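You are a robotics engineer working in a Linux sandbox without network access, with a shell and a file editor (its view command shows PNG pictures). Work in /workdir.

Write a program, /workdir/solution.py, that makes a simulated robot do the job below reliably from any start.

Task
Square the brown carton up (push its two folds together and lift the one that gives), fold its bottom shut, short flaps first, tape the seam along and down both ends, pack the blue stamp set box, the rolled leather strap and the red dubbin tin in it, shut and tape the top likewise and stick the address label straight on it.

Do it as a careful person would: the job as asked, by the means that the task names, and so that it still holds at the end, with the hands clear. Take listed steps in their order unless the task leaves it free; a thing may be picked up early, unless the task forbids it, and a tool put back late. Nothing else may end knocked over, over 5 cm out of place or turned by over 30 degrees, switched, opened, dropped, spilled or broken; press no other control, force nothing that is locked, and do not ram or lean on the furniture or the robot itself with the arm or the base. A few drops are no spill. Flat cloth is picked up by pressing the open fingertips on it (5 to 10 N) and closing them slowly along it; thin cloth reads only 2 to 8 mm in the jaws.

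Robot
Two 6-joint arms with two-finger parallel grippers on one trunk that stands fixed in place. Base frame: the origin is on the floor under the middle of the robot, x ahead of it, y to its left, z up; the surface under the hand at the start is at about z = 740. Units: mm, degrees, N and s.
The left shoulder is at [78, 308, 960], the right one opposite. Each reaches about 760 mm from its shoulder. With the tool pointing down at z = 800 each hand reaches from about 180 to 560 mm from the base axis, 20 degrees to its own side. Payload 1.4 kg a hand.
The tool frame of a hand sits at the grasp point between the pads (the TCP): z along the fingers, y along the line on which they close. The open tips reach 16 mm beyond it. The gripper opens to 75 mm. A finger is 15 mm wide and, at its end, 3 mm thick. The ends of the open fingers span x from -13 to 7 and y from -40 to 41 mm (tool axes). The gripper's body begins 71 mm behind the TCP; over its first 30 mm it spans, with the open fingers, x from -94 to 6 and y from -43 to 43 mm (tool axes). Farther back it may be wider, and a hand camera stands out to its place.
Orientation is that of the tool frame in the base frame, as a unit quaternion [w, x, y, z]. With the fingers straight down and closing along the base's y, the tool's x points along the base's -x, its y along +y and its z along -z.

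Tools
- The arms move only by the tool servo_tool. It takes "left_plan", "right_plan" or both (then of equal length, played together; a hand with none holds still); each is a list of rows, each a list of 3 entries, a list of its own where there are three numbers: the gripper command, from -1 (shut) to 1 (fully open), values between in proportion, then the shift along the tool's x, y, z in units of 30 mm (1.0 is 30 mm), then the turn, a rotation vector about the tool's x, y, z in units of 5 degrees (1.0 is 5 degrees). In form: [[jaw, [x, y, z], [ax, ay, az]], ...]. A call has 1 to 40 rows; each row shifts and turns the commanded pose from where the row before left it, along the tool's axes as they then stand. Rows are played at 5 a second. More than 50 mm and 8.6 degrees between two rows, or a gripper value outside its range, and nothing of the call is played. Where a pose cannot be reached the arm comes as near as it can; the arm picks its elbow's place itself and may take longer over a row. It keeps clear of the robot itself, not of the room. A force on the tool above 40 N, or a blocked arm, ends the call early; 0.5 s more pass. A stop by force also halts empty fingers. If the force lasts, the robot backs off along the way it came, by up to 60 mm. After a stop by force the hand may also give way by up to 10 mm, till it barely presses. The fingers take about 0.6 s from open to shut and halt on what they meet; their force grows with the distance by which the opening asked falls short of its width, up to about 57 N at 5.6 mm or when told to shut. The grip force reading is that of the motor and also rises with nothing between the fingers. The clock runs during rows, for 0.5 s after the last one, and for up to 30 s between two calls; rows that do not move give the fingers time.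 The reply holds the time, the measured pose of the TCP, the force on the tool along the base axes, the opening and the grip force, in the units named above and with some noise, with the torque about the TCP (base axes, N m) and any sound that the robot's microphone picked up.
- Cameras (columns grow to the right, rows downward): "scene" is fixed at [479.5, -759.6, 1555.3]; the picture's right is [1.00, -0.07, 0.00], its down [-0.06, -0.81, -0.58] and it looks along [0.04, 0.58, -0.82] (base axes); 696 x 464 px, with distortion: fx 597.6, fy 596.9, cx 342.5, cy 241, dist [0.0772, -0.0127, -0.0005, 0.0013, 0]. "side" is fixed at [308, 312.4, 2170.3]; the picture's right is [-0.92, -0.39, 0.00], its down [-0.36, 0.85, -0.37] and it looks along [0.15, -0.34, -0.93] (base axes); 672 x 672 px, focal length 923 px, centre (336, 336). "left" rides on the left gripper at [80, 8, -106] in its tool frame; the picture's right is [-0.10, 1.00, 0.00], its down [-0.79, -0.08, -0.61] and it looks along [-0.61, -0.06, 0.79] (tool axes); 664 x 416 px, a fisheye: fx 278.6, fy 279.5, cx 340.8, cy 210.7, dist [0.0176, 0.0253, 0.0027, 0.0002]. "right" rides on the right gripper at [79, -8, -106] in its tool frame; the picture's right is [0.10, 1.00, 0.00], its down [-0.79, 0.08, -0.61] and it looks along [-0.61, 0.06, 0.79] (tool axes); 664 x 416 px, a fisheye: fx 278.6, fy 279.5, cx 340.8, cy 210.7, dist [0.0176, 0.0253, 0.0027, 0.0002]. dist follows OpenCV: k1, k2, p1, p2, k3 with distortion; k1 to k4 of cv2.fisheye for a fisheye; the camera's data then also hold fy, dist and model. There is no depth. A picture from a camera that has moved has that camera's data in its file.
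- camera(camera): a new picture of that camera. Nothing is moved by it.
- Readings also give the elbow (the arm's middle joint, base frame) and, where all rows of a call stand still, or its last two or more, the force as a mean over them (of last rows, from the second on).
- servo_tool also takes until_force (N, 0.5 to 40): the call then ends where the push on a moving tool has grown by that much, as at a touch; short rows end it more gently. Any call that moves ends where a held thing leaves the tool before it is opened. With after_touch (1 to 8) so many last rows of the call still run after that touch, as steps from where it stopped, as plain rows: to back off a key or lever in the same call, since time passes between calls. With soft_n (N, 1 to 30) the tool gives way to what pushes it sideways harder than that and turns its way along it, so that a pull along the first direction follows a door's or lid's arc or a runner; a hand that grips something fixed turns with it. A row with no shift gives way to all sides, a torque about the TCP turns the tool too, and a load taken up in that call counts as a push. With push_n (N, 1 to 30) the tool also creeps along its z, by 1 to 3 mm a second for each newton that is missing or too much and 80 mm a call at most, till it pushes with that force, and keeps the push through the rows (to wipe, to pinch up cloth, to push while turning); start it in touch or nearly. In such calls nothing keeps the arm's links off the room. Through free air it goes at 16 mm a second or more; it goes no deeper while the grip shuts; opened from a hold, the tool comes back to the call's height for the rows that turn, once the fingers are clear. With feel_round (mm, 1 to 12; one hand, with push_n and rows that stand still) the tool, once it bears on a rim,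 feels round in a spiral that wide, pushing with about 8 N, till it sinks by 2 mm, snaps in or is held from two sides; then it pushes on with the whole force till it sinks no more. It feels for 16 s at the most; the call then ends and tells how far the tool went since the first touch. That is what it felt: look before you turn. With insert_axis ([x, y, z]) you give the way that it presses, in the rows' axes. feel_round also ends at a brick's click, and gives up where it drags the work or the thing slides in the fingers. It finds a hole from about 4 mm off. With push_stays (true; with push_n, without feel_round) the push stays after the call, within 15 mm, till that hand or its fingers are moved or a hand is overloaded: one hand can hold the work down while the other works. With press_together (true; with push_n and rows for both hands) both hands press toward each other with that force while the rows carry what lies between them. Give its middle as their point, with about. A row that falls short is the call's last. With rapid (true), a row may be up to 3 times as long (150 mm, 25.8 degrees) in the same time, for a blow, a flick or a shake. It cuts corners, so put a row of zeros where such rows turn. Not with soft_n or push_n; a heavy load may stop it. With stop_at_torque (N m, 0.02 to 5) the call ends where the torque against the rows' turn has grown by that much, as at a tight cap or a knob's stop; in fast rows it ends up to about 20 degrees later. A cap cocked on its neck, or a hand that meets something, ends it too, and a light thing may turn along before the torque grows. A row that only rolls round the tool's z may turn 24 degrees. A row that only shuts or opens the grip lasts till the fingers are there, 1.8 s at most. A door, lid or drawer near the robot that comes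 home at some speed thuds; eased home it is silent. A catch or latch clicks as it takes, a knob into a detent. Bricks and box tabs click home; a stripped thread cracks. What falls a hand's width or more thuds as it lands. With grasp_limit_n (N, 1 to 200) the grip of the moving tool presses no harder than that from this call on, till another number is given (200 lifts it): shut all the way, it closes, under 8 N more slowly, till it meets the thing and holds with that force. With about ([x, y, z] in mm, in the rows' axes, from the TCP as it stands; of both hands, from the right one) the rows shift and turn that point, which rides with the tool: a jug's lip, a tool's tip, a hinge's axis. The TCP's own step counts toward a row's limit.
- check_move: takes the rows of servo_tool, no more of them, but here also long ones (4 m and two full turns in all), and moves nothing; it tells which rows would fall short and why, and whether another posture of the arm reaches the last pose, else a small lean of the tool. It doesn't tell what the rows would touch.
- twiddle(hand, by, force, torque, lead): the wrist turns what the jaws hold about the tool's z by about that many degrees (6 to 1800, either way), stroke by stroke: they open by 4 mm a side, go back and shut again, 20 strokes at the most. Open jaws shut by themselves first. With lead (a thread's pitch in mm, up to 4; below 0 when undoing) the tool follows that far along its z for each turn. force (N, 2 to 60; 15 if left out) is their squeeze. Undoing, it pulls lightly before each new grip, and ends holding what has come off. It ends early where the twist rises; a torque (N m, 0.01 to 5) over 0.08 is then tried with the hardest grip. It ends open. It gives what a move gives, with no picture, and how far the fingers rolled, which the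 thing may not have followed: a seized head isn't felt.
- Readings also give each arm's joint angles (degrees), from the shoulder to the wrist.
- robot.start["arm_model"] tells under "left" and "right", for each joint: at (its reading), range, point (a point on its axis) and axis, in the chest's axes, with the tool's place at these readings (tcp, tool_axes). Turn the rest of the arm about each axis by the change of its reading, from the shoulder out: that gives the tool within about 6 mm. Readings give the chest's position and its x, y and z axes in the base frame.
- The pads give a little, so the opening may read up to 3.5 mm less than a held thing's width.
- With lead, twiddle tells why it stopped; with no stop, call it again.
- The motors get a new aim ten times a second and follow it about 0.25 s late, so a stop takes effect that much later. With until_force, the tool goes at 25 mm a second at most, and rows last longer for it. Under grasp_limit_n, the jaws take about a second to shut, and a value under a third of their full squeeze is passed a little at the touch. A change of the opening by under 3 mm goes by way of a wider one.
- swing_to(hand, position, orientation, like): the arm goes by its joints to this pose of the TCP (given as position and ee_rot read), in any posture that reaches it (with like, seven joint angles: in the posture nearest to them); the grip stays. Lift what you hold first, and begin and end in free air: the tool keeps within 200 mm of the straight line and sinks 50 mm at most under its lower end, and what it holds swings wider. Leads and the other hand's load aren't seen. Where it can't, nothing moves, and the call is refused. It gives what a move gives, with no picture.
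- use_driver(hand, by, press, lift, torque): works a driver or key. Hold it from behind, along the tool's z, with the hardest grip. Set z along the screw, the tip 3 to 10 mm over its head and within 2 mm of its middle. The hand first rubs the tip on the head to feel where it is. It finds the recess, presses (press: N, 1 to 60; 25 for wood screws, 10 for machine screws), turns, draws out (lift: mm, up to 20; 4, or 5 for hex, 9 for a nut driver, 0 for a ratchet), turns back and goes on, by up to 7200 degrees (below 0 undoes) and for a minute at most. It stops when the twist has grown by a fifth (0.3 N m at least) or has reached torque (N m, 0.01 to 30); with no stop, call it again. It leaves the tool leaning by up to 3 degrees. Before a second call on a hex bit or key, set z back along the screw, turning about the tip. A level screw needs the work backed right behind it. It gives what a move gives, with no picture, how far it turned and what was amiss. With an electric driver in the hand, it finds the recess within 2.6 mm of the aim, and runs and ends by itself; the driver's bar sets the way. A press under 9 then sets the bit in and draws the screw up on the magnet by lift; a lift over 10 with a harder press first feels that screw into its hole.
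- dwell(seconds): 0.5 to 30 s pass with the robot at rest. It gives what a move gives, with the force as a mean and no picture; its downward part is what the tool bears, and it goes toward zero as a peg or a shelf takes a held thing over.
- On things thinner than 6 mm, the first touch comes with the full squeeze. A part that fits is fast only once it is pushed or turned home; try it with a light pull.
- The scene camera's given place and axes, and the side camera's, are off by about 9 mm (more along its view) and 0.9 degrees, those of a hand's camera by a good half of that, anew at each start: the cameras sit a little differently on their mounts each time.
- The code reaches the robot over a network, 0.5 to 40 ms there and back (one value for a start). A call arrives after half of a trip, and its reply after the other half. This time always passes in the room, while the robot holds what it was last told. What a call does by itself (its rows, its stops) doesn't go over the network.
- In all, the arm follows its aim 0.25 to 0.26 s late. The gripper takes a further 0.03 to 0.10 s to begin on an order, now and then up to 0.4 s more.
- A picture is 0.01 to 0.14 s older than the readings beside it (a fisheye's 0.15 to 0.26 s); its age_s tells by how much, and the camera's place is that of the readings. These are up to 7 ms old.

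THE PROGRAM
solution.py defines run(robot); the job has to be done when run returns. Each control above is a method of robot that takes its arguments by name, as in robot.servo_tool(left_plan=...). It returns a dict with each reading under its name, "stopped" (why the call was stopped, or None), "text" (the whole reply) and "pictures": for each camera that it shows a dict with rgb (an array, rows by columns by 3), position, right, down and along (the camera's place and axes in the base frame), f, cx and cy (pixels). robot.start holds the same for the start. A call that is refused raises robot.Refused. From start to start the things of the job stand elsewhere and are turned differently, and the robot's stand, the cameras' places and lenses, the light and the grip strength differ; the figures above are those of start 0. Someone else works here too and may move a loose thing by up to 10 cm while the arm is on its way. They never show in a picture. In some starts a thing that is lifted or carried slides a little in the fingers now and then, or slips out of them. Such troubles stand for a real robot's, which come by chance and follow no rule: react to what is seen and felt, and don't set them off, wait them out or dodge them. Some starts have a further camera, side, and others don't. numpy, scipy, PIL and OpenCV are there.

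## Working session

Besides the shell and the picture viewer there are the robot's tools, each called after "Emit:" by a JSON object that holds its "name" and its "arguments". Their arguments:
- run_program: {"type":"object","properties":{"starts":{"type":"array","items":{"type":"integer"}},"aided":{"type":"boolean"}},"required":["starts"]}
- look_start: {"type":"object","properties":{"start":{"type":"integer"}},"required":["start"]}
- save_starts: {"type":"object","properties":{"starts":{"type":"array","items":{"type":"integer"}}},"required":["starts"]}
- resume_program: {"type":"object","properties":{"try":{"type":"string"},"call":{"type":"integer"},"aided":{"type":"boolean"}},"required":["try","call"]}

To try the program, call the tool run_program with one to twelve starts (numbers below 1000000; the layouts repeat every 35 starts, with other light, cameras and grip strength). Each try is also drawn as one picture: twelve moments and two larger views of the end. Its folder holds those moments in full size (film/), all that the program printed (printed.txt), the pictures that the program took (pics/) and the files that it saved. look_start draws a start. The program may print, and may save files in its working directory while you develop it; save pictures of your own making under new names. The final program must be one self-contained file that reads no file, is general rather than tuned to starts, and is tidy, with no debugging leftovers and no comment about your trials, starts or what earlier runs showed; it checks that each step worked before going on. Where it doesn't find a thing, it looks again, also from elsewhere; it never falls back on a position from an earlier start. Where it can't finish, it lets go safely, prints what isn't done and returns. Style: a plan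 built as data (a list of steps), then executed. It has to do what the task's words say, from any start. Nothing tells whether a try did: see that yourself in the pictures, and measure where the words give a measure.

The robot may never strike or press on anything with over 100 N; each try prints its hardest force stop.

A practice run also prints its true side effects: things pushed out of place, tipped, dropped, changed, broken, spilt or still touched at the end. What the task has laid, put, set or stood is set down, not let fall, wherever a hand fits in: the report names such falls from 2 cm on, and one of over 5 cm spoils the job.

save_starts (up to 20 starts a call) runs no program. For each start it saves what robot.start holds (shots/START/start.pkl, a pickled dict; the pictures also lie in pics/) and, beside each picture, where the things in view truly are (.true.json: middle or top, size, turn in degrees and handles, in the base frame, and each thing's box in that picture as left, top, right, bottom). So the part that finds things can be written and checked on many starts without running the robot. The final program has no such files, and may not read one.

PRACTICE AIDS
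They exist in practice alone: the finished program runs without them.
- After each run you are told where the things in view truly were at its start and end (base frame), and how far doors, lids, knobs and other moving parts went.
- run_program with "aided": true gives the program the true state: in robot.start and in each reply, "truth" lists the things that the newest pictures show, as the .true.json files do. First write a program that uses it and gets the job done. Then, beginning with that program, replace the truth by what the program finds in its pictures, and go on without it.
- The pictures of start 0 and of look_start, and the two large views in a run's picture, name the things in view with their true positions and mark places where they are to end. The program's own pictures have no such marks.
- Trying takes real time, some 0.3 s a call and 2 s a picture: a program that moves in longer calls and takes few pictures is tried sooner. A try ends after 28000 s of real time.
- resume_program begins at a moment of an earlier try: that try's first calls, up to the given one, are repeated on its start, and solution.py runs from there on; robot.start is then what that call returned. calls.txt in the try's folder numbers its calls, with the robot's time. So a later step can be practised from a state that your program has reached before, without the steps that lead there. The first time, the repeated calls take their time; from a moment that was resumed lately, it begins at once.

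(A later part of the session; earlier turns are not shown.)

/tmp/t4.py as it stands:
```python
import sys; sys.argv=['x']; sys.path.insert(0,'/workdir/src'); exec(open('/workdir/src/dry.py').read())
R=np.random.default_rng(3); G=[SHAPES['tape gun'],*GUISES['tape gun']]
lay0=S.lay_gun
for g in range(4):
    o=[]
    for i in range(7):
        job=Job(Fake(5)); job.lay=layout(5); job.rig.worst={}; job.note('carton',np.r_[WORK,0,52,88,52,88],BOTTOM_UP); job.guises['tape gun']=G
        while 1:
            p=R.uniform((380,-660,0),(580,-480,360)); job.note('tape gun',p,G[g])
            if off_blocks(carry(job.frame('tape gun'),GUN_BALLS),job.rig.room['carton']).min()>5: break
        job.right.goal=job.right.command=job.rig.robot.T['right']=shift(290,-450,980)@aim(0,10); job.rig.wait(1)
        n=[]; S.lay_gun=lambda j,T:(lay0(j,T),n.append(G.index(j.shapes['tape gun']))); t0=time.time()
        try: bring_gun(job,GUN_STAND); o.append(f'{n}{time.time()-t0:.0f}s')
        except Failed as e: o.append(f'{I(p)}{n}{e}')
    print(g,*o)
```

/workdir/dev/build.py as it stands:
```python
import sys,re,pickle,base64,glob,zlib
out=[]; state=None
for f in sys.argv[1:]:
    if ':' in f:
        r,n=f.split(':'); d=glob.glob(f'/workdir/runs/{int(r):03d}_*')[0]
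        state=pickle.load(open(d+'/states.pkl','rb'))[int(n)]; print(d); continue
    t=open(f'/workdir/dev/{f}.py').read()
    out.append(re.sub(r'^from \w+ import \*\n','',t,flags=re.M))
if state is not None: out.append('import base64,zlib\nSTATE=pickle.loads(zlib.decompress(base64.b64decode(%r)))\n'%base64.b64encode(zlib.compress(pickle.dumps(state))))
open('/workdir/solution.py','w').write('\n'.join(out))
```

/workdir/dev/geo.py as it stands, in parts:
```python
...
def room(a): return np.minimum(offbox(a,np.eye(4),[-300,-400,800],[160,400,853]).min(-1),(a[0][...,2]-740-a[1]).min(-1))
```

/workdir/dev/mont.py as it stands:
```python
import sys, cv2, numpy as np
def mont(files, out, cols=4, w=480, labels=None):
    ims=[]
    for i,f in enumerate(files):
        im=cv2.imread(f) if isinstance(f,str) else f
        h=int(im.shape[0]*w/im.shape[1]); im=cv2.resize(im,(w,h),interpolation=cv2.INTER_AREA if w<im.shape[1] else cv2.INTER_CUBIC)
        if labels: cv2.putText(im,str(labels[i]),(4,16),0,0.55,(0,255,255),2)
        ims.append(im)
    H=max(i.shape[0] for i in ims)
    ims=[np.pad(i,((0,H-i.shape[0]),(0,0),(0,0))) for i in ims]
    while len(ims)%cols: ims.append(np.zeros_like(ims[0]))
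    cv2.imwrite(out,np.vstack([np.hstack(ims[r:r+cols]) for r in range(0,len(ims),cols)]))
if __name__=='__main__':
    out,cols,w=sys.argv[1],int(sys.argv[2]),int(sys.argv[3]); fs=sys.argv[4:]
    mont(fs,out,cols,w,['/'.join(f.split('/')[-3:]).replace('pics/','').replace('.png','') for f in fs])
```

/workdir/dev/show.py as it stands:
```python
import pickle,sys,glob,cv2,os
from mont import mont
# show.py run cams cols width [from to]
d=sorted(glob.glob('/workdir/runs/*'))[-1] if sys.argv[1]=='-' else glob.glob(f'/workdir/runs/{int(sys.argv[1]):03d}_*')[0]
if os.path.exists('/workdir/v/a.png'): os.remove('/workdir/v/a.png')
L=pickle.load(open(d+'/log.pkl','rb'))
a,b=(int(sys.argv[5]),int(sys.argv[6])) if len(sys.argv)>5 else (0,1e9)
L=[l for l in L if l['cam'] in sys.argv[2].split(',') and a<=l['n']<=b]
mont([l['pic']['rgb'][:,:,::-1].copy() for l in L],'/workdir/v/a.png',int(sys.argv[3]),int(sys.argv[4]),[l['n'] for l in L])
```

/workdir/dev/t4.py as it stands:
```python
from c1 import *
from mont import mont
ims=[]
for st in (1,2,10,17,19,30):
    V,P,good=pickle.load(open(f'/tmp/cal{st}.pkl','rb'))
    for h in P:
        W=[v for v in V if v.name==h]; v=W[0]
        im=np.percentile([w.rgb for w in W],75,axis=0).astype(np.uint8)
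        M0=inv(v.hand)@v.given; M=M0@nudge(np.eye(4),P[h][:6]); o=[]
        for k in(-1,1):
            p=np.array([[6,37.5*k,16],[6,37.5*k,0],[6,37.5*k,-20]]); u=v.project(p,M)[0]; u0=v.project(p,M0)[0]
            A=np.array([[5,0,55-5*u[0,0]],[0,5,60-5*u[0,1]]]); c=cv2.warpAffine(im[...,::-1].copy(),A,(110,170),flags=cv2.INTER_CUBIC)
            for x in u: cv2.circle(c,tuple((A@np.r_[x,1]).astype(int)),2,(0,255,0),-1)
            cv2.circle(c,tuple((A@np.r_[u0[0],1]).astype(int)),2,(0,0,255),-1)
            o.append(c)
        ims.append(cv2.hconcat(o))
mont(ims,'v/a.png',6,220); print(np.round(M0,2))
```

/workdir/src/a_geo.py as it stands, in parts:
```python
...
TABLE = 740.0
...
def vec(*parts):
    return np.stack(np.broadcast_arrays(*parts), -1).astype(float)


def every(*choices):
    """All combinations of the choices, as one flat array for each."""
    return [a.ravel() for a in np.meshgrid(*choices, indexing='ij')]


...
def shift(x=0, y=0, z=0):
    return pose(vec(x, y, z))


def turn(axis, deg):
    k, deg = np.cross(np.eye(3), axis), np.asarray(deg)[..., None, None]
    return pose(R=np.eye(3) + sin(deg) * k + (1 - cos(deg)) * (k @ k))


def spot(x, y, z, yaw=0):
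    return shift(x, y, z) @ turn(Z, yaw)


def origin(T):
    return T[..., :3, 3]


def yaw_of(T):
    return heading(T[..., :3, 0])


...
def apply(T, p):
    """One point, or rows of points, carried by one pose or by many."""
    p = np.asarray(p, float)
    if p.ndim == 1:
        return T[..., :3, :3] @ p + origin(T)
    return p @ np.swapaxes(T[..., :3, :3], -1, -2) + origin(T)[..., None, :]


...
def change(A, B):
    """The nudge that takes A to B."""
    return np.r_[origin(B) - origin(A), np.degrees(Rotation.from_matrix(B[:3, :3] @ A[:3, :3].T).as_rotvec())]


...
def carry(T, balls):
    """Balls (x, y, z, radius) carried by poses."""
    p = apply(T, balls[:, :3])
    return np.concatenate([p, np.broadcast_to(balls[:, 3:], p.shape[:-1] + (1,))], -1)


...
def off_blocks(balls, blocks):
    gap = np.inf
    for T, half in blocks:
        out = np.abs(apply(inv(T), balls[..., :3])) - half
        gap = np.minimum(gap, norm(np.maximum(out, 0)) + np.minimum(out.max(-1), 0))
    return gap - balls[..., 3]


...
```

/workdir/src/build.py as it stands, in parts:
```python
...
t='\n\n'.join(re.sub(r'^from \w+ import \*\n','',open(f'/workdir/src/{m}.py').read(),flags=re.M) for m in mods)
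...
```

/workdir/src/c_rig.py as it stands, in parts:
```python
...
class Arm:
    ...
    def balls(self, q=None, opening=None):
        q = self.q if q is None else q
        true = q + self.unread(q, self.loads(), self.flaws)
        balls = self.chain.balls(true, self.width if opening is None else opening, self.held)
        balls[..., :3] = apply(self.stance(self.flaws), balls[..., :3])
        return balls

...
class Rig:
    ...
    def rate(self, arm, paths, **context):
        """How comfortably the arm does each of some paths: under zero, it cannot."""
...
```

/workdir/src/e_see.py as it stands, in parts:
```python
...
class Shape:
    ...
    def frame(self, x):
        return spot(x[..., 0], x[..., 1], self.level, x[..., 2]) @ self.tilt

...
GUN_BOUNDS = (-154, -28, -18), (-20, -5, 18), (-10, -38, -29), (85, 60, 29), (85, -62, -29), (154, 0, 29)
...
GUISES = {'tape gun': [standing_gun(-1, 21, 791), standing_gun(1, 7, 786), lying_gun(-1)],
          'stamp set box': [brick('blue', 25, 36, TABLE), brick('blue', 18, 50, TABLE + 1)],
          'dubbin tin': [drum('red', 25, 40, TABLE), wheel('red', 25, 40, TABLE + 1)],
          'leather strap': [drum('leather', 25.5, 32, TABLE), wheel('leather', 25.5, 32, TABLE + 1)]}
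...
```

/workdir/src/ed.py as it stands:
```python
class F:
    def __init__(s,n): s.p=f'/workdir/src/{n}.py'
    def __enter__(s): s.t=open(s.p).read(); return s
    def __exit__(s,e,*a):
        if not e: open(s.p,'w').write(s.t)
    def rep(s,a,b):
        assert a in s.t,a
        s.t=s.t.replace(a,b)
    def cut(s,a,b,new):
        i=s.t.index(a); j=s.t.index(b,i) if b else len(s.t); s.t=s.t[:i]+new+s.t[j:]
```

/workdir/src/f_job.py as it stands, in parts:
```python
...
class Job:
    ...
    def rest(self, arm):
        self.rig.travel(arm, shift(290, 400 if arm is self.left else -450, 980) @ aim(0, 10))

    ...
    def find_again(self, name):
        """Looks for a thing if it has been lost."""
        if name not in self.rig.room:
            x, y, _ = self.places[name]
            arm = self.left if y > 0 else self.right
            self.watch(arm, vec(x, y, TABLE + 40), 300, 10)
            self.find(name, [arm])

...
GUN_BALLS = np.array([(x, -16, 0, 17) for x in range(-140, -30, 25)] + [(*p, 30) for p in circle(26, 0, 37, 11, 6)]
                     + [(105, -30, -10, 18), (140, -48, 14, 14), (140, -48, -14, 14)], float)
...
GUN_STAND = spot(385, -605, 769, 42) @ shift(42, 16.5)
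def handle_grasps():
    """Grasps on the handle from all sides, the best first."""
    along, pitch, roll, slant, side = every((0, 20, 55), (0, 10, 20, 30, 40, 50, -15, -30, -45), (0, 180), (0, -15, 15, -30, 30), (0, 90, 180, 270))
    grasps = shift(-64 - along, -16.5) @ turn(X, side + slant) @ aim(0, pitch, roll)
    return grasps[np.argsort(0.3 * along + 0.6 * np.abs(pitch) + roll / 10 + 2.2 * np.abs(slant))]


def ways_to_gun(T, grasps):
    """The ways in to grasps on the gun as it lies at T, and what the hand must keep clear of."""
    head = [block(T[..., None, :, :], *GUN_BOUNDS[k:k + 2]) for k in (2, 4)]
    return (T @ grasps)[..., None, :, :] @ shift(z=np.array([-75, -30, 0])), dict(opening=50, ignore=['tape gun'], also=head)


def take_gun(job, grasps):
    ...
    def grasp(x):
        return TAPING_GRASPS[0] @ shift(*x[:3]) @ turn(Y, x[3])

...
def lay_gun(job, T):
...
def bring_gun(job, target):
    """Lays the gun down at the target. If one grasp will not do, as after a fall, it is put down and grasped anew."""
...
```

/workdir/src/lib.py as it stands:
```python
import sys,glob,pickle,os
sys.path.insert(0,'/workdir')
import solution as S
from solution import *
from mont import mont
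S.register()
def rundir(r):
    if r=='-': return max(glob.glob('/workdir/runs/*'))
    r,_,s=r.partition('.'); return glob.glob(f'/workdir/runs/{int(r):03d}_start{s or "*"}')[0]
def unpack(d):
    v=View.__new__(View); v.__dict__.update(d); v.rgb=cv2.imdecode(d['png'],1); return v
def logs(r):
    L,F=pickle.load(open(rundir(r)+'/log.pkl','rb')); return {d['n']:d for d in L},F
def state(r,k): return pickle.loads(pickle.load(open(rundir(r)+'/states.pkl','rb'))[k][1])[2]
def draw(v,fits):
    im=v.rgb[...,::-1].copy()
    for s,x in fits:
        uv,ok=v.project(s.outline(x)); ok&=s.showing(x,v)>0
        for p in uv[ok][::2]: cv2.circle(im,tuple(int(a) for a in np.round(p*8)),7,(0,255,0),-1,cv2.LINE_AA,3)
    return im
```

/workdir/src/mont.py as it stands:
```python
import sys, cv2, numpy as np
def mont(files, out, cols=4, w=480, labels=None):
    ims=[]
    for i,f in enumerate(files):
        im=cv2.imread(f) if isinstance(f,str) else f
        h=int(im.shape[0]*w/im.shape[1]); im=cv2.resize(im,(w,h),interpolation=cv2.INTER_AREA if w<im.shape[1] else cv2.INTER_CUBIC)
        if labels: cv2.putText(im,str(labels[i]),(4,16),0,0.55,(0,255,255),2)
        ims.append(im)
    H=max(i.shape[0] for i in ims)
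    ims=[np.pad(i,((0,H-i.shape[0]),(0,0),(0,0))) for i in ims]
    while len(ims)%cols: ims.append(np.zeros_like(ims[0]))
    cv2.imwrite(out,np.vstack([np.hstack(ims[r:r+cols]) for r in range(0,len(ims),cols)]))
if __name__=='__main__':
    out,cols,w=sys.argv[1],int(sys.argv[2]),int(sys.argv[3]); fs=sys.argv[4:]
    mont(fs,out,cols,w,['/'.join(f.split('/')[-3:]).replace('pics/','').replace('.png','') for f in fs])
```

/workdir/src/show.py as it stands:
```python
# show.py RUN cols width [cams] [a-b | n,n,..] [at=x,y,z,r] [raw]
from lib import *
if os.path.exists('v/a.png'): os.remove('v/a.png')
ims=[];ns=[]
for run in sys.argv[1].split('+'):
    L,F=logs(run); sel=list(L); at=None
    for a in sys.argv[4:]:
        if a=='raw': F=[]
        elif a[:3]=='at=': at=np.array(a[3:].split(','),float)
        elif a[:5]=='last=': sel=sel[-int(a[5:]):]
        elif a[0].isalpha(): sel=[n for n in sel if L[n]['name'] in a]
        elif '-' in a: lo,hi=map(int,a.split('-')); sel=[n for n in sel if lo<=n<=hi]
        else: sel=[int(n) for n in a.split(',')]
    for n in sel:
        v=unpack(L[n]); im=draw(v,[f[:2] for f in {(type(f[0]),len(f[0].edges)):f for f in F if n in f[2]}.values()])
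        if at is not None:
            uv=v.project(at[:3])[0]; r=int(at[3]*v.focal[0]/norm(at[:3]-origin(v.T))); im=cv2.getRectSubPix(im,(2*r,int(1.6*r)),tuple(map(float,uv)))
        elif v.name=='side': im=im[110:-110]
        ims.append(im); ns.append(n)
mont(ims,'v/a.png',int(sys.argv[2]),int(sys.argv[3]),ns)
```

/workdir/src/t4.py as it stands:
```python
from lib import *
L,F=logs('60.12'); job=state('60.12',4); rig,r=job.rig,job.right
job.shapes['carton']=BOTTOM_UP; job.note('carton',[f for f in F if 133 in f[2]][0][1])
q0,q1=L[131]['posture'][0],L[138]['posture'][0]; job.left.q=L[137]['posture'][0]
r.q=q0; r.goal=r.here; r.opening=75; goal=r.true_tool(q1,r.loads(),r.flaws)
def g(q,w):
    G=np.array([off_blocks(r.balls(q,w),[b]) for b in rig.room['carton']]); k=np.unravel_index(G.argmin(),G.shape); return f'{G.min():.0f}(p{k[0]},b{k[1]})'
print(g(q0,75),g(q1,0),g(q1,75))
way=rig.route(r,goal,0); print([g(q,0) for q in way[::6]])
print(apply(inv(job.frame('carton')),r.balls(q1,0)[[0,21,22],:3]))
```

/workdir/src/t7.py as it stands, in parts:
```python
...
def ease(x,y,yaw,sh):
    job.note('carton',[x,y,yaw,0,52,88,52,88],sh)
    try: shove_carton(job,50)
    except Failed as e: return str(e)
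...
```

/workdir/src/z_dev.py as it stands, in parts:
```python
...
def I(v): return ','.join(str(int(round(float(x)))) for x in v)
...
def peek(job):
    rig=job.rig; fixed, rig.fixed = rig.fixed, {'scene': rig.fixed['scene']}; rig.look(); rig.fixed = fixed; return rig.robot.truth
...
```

```bash
cd /workdir/src && python3 - <<'E'
from ed import F
with F('f_job') as f:
    f.rep("""    along, pitch, roll, slant, side = every((0, 20, 55), (0, 10, 20, 30, 40, 50, -15, -30, -45), (0, 180), (0, -15, 15, -30, 30), (0, 90, 180, 270))
""","""    along, pitch, roll, slant, side = every((0, 20, 55), np.arange(-60, 61, 12), (0, 180), np.arange(-45, 31, 15), (0, 90, 180, 270))
""")
    f.rep("0.6 * np.abs(pitch)","0.6 * np.abs(pitch - 1)")
    f.rep("""        lifted = np.concatenate([paths, shift(z=45) @ paths[:, -1:]], 1)
        grasps = handle_grasps()[rig.rate(arm, lifted, **context) > 2][:30]
""","""        ease = rig.rate(arm, np.concatenate([paths, shift(z=45) @ paths[:, -1:]], 1), **context)
        grasps = handle_grasps()[ease > np.clip(ease.max() - 5, -6, 2)][:40]
""")
    f.rep("x, y, yaw = every((430, 490), (-580, -530), np.arange(0, 360, 20))","x, y, yaw = every((420, 460, 500), (-600, -560, -520), np.arange(0, 360, 20))")
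    f.rep("(balls[..., 0] > 355) & (balls[..., 1] > -690)","(balls[..., 0] > 340) & (balls[..., 1] > -700)")
E
cat > x_gun.py <<'E'
def stage(job,tilts):
    rig,arm=job.rig,job.right
    corners = np.concatenate([vec(*every(*zip(*GUN_BOUNDS[k:k + 2]))) for k in (0, 2, 4)])
    x, y, yaw = every((460,500), (-580,-540), np.arange(40, 161, 20))
    rests = np.concatenate([spot(x, y, TABLE - apply(t, corners)[:, 2].min(), yaw) @ t for t in tilts]); rests=rests[(off_blocks(carry(rests,GUN_BALLS),rig.room['carton'])>20).all(1)]
    paths, context = ways_to_gun(job.frame('tape gun'), handle_grasps()); grasps=handle_grasps()[rig.rate(arm,paths,**context)>2][:20]
    down=(rests[:,None]@grasps)[:,:,None]; ease=rig.rate(arm, np.concatenate([down, shift(z=45) @ down, down @ shift(z=-70)], 2), opening=50, ignore=['tape gun'])
    best=np.argmax(np.where(ease > 0, np.minimum(ease, 10) - 2 * np.arange(len(grasps)), -np.inf).max(1)); print('stage',ease.max(),I(origin(rests[best])),yaw_of(rests[best]))
    take_gun(job,grasps[ease[best]>0]); lay_gun(job,rests[best]); del rig.room['tape gun']; job.rest(arm)
def exp(job):
    rig=job.rig; lay=lay_gun
    def lay2(j,T):
        lay(j,T); t=peek(j).get('red tape gun',{}); print('laid',rig.robot.n,I(origin(T)),I(T[2,:3]*100),'grasp',I(change(np.eye(4),j.grasp[j.right])),t.get('centre'),t.get('yaw'),t.get('tilt'))
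    globals()['lay_gun']=lay2
    job.rest(job.left)
    for tilts in ([turn(X,l)@GUISES['tape gun'][0].tilt for l in (-13,13)],[turn(X,l)@GUISES['tape gun'][0].tilt for l in (-13,13)],turn(X,[155,205])):
        stage(job,tilts)
        if len(DONE)!=1: bring_gun(job,GUN_STAND); print('at stand',rig.robot.n)
        else: job.find_again('tape gun')
        DONE.append(1)
DONE=[]
E
cd ..; python3 src/build.py retry=1 trace=1-19; python3 /tmp/t4.py;  python3 src/build.py from=72.8:5 exp=gun
```

```text
0 [0]0s [0, 0]0s [0]0s [0]0s [0]0s [0, 0]1s [0]0s
1 [0, 0]1s 558,-555,170[]the tape gun lies out of reach [0, 0]1s [0, 0]1s [1, 0, 0]1s [0, 0]1s 517,-512,154[]the tape gun lies out of reach
2 [0, 0]1s 550,-589,173[]the tape gun lies out of reach [0, 0]1s 554,-610,202[]the tape gun lies out of reach [0, 0]1s [0, 0]1s [0, 0]1s
3 [1, 0, 0]1s [1, 0, 0]1s [1, 0, 0]1s [1, 0, 0]1s [1, 0, 0]1s [1, 0, 0]1s 516,-594,212[2]the tape gun lies out of reach
resume 072_start8 236
```

Emit:
{"name": "resume_program", "arguments": {"try": "072_start8", "call": 236, "aided": true}}

```text
start 8: the program ran to its end; ended at 438 s after 73 calls; force stops 0; side effects: none; picture: runs/076_start8/film.png
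truly, at the start (base frame, mm): brown carton middle [476.0, -83.0, 742.0], turned -89.0 degrees; blue stamp set box middle [472.0, 154.0, 762.0], turned -91.0 degrees; brown carton inside top [431.0, -83.0, 828.0], turned -89.0 degrees; rolled leather strap middle [385.0, 198.0, 760.0], turned -91.0 degrees; red dubbin tin middle [383.0, 112.0, 764.0], turned -91.0 degrees; address label middle [626.0, 178.0, 815.0], turned -92.0 degrees; brown carton front bottom flap middle [382.0, -85.0, 742.0], turned to 0.0 degrees (shut 90.0, open 0.0); prize tray middle [426.0, 154.0, 746.0], turned -91.0 degrees; brown carton left bottom flap middle [385.0, -49.0, 749.0], turned to 0.0 degrees (shut 90.0, open 0.0); brown carton back bottom flap middle [386.0, -254.0, 752.0], turned to 0.0 degrees (shut 90.0, open 0.0); brown carton right bottom flap middle [390.0, -289.0, 745.0], turned to -0.0 degrees (shut 90.0, open 0.0); brown carton left wall middle [475.0, -47.0, 749.0], turned to 2.0 degrees (shut 90.0, open 0.0); brown carton back wall middle [479.0, -252.0, 752.0], turned to 178.0 degrees (shut 90.0, open 0.0); brown carton right wall middle [480.0, -288.0, 745.0], turned to 2.0 degrees (shut 90.0, open 0.0); brown carton left top flap middle [565.0, -46.0, 749.0], turned to 0.0 degrees (shut 90.0, open 0.0); brown carton front top flap middle [570.0, -81.0, 742.0], turned to 0.0 degrees (shut 90.0, open 0.0)
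truly, at the end (base frame, mm): brown carton middle [413.0, -246.0, 876.0], turned -62.0 degrees; blue stamp set box middle [472.0, 154.0, 762.0], turned -91.0 degrees; brown carton inside top [489.0, -205.0, 921.0], turned -62.0 degrees; rolled leather strap middle [385.0, 198.0, 760.0], turned -91.0 degrees; red dubbin tin middle [383.0, 112.0, 764.0], turned -91.0 degrees; address label middle [626.0, 178.0, 815.0], turned -92.0 degrees; red tape gun middle [461.0, -599.0, 769.0], turned 29.0 degrees; brown carton right wall middle [547.0, -313.0, 876.0], turned to 89.9 degrees (shut 90.0, open 0.0); brown carton right bottom flap middle [526.0, -275.0, 925.0], turned to 87.4 degrees (shut 90.0, open 0.0); brown carton right top flap middle [547.0, -313.0, 787.0], turned to -0.1 degrees (shut 90.0, open 0.0); brown carton front bottom flap middle [442.0, -231.0, 954.0], turned to 50.8 degrees (shut 90.0, open 0.0); brown carton front top flap middle [413.0, -246.0, 783.0], turned to 0.8 degrees (shut 90.0, open 0.0); brown carton back bottom flap middle [537.0, -180.0, 955.0], turned to 50.2 degrees (shut 90.0, open 0.0); prize tray middle [426.0, 154.0, 746.0], turned -91.0 degrees; brown carton back wall middle [566.0, -165.0, 876.0], turned to 90.1 degrees (shut 90.0, open 0.0); brown carton left bottom flap middle [452.0, -136.0, 925.0], turned to 87.3 degrees (shut 90.0, open 0.0)
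truly, parts that move: brown carton front bottom flap turns from 90 (shut) to 0 (open) degrees: 0 at the start, 0 to 90 on the way, 50.8 at the end; brown carton left bottom flap turns from 90 (shut) to 0 (open) degrees: 0 at the start, 0 to 90 on the way, 87.3 at the end; brown carton back bottom flap turns from 90 (shut) to 0 (open) degrees: 0 at the start, 0 to 90.3 on the way, 50.2 at the end; brown carton right bottom flap turns from 90 (shut) to 0 (open) degrees: -0 at the start, -0 to 90 on the way, 87.4 at the end; brown carton left wall turns from 90 (shut) to 0 (open) degrees: 2 at the start, 2 to 89.9 on the way, 89.9 at the end; brown carton back wall turns from 90 (shut) to 0 (open) degrees: 178 at the start, 90.1 to 178 on the way, 90.1 at the end; brown carton right wall turns from 90 (shut) to 0 (open) degrees: 2 at the start, 2 to 89.9 on the way, 89.9 at the end; brown carton left top flap turns from 90 (shut) to 0 (open) degrees: 0 at the start, 0 to 0 on the way, -0 at the end
```

```bash
cd /workdir; cut -c1-150 $(ls -d runs/* | tail -1)/out.txt; python3 src/show.py - 4 400 right last=16
```

```text
stage 21.776342143195492 460,-580,805 95.06471618585937
  see 242 tape gun 403,-564,42 ev 91,97 
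laid 254 460,-580,805 35,-91,22 grasp -64,-16,0,0,180,0 [424.0, -589.0, 793.0] 71.0 90
  see 260 tape gun 447,-581,99 ev 0,-5 0,57 6,38 0,32 NO
  see 260 tape gun 485,-610,44 ev 80,95 
  see 265 tape gun 487,-611,44 ev 86,97 
laid 277 405,-565,769 0,0,100 grasp -64,-16,0,0,178,-23 [421.0, -558.0, 769.0] 43.0 0
  see 281 tape gun 419,-562,42 ev 84,97 
at stand 281
stage 21.776342143195492 460,-580,805 95.06471618585937
  see 286 tape gun 417,-563,42 ev 91,97 
laid 298 460,-580,805 35,-91,22 grasp -64,-17,0,0,180,0 [409.0, -593.0, 796.0] 64.0 90
  see 304 tape gun 469,-597,89 ev 4,-11 0,7 5,6 5,17 NO
  see 304 tape gun 457,-605,28 ev 86,96 
stage -161.53228796449568 460,-580,792 40.0
FAIL 304 ValueError('zero-size array to reduction operation maximum which has no identity') ['exp:2032', 'stage:2024', 'take_gun:1307', 'approach:1089
```

View /workdir/v/a.png

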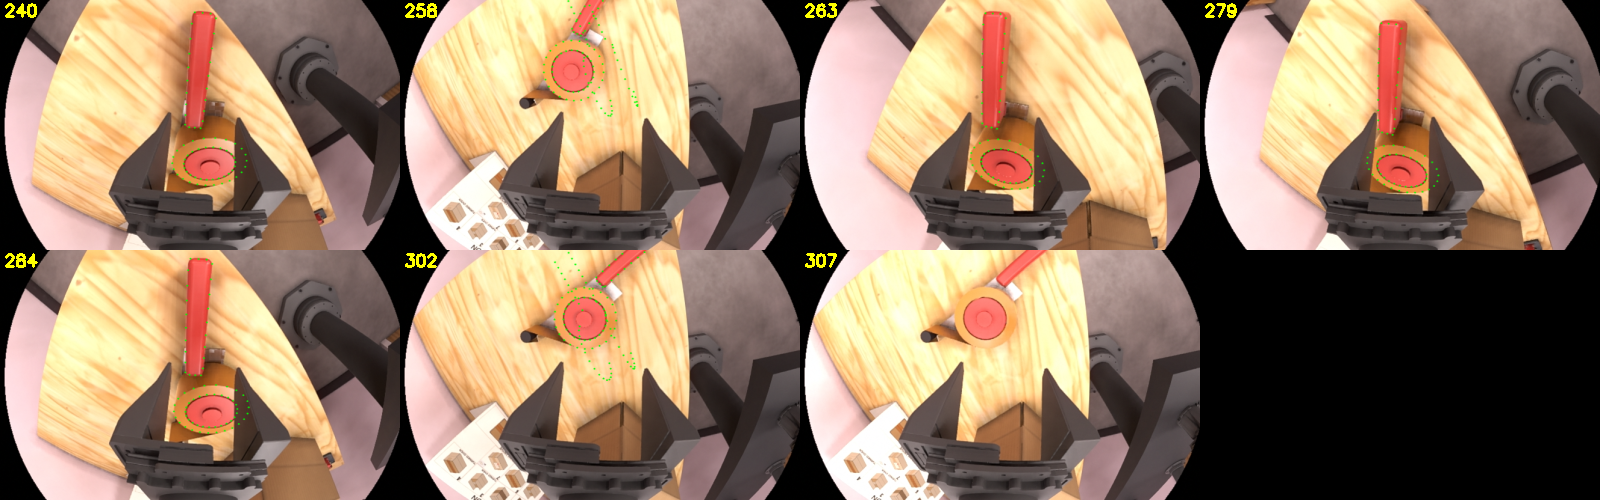

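```bash
cd /workdir; wc -l src/*.py; ls
```

```text
   224 src/a_geo.py
    47 src/b_cam.py
    17 src/build.py
   299 src/c_rig.py
   115 src/d_cal.py
    60 src/dry.py
    27 src/dry_extra.py
   265 src/e_see.py
    10 src/ed.py
   476 src/f_job.py
   410 src/g_job.py
    78 src/h_plan.py
    20 src/lib.py
    15 src/mont.py
    22 src/o1.py
    17 src/o2.py
    12 src/o3.py
    16 src/o4.py
    15 src/o5.py
     8 src/o6.py
    22 src/opt.py
    20 src/show.py
    11 src/t1.py
    12 src/t2.py
    28 src/t3.py
    10 src/t4.py
     7 src/t5.py
    23 src/t6.py
    12 src/t7.py
    26 src/t_cal.py
    30 src/t_col.py
    15 src/t_col2.py
     6 src/t_gun.py
     9 src/t_hand.py
    17 src/t_lay.py
    24 src/t_orth.py
    24 src/t_see.py
     8 src/tp.py
    21 src/x_gun.py
     5 src/x_hand.py
    19 src/x_lab.py
    23 src/x_lab2.py
    22 src/x_self.py
    16 src/x_slip.py
    15 src/x_sq.py
     5 src/x_top.py
    88 src/z_dev.py
  2671 total
dev
pics
runs
shots
solution.py
src
start0
v
```

```bash
cd /workdir; cat src/h_plan.py; cat src/build.py; cat src/sum.sh src/dryall.sh
```

```text
from g_job import *
# --------------------------------------------------------------------------------------------------- the plan


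def clear_hands(job):
    for arm in job.rig.arms:
        job.rest(arm)


PLAN = [
    ('find the things', survey),
    ('square the carton up', square_up),
    ('lay the tape gun ready', bring_gun, GUN_STAND),
    ('stand the carton bottom up', put_carton, BOTTOM_UP, WORK),
    ('fold the bottom shut', fold_shut, WORK),
    ('tape the bottom', tape_seam),
    ('lay the carton on its side', put_carton, ON_ITS_SIDE, TURNING, 50),
    ('stand the carton upright', put_carton, UPRIGHT, PACKING),
    ('pack the stamp set box', pack, 'stamp set box'),
    ('pack the leather strap', pack, 'leather strap'),
    ('pack the dubbin tin', pack, 'dubbin tin'),
    ('fold the top shut', fold_shut, PACKING),
    ('tape the top', tape_seam),
    ('push the carton within easy reach', make_room),
    ('peel the label off', peel_label),
    ('lay the label on the top', lay_label),
    ('press the label down', press_label),
    ('see that the label sits straight', check_label),
]
TIDYING = [
    ('put the tape gun back', return_gun),
    ('take the hands clear', clear_hands),
]


def recover(job, arm):
    """Frees a hand after a mishap: it lays down what it still holds, and what it has lost is noted as lost."""
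    job.rig.wait(1)
    name = job.holding.get(arm)
    if name and arm.width < 10:
        job.let_go(arm)
        del job.rig.room[name]
    job.rig.withdraw(arm)
    if job.holding.get(arm) == 'tape gun':
        lay_gun(job, job.frame(name))
    elif arm in job.holding:
        set_down(job, arm, down_to(footing(job, job.places[name]) @ job.grasp[arm]))
    job.rest(arm)


def succeeds(job, what, action, *arguments):
    try:
        action(job, *arguments)
    except (Failed, job.rig.robot.Refused) as trouble:
        print(f'Could not {what}: {trouble}.')
        return False
    return True


def carry_out(job, what, step, *arguments):
    """Tries a step a few times."""
    for _ in range(5):
        if succeeds(job, what, step, *arguments):
            return True
        for arm in job.rig.arms[::-1]:
            any(succeeds(job, f'free the {arm.name} hand', recover, arm) for _ in range(3))
    return False


def run(robot):
    job, undone = Job(robot), []
    for step in PLAN:
        if undone or not carry_out(job, *step):
            undone.append(step[0])
    for step in TIDYING:
        if not carry_out(job, *step):
            undone.append(step[0])
    print(f"Not done: {'; '.join(undone)}." if undone else 'The carton is packed, taped and labelled.')
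# build.py [final] [from=RUN[.START]:STEP] [last=K] [trace=a-b] [film=scene,side] [retry=1]
import sys,re,pickle,base64,glob,zlib
A=dict(a.partition('=')[::2] for a in sys.argv[1:])
mods=['a_geo','b_cam','c_rig','d_cal','e_see','f_job','g_job','h_plan']+([] if 'final' in A else ['z_dev'])
t='\n\n'.join(re.sub(r'^from \w+ import \*\n','',open(f'/workdir/src/{m}.py').read(),flags=re.M) for m in mods)
if 'exp' in A: t+='\n'+open(f"/workdir/src/x_{A['exp']}.py").read()+f"\nPLAN[{A['from'].split(':')[1]}:]=[('exp',exp)];TIDYING.clear()\n"
if 'final' not in A:
    state=None
    for before,what in (("    require(heard.count('rip') > 8","'rips',heard.count('rip'),heard.count('snap')"),("    return seen & ~taped","'tape',I(seen),I(taped)"),("    return (shows & ~job.behind","'packed',view.n,int(shows.sum()),int((shows & ~job.behind_carton(points, origin(view.T))).sum())"),
        ("    require(sureness > 0.42, 'the label is not","'label',round(float(sureness),2),I(change(np.eye(4),inv(field)@STUCK_LABEL.frame(place)))")):
        if before in t: t=t.replace(before,f"    print('  spy',{what})\n"+before)
        else: print('no spy',before)
    if 'from' in A:
        r,k=A['from'].split(':'); r,_,s=r.partition('.'); d=glob.glob(f'/workdir/runs/{int(r):03d}_start{s or "*"}')[0]
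        n,b=pickle.load(open(d+'/states.pkl','rb'))[int(k)]; state=base64.b64encode(zlib.compress(b)); print('resume',d.split('/')[-1],n)
    t+=f"\nSTATE={state!r}\nLAST={A.get('last',99)}\nTRACE={tuple(map(int,A.get('trace','-1--1'.replace('-1--1','99-99')).split('-')))}\nFILM={A.get('film','')!r}\nRETRY={A.get('retry',0)}\n"
open('/workdir/solution.py','w').write(t); compile(t,'solution.py','exec')
# short summary of the latest run: troubles, spies, last step
cd /workdir; date +%T; n=$(ls runs | tail -1 | cut -c1-3); for d in runs/${R:-$n}_*; do echo "== $d pushes $(grep -c 'push_fold' $d/out.txt) | $(grep DONE $d/out.txt | tail -1) |" $(grep -E 'spy' $d/out.txt | sed 's/  spy//; s/packed [0-9]* [0-9]*/p/; s/held [0-9]*//' | tr -s ' ' | tr '\n' ';'); grep -nE "Could|FAIL| NO|hidden|heard (thud|cr|cl)| row " $d/out.txt | cut -c1-${W:-150} | head -${T:-8}; done
cd /workdir; (python3 src/dry.py $(seq 0 17) > /tmp/o1 2>&1 & python3 src/dry.py $(seq 18 34) >/tmp/o2 2>&1; wait); cat /tmp/o1 /tmp/o2 | grep -E "FAIL|\(-" | sed "s/'move:[0-9]*', 'play:[0-9]*', //; s/, 'req:[0-9]*'//; s/'//g" | cut -c1-170 | head -${1:-14}; cat /tmp/o1 /tmp/o2 | grep -c " ok "
```

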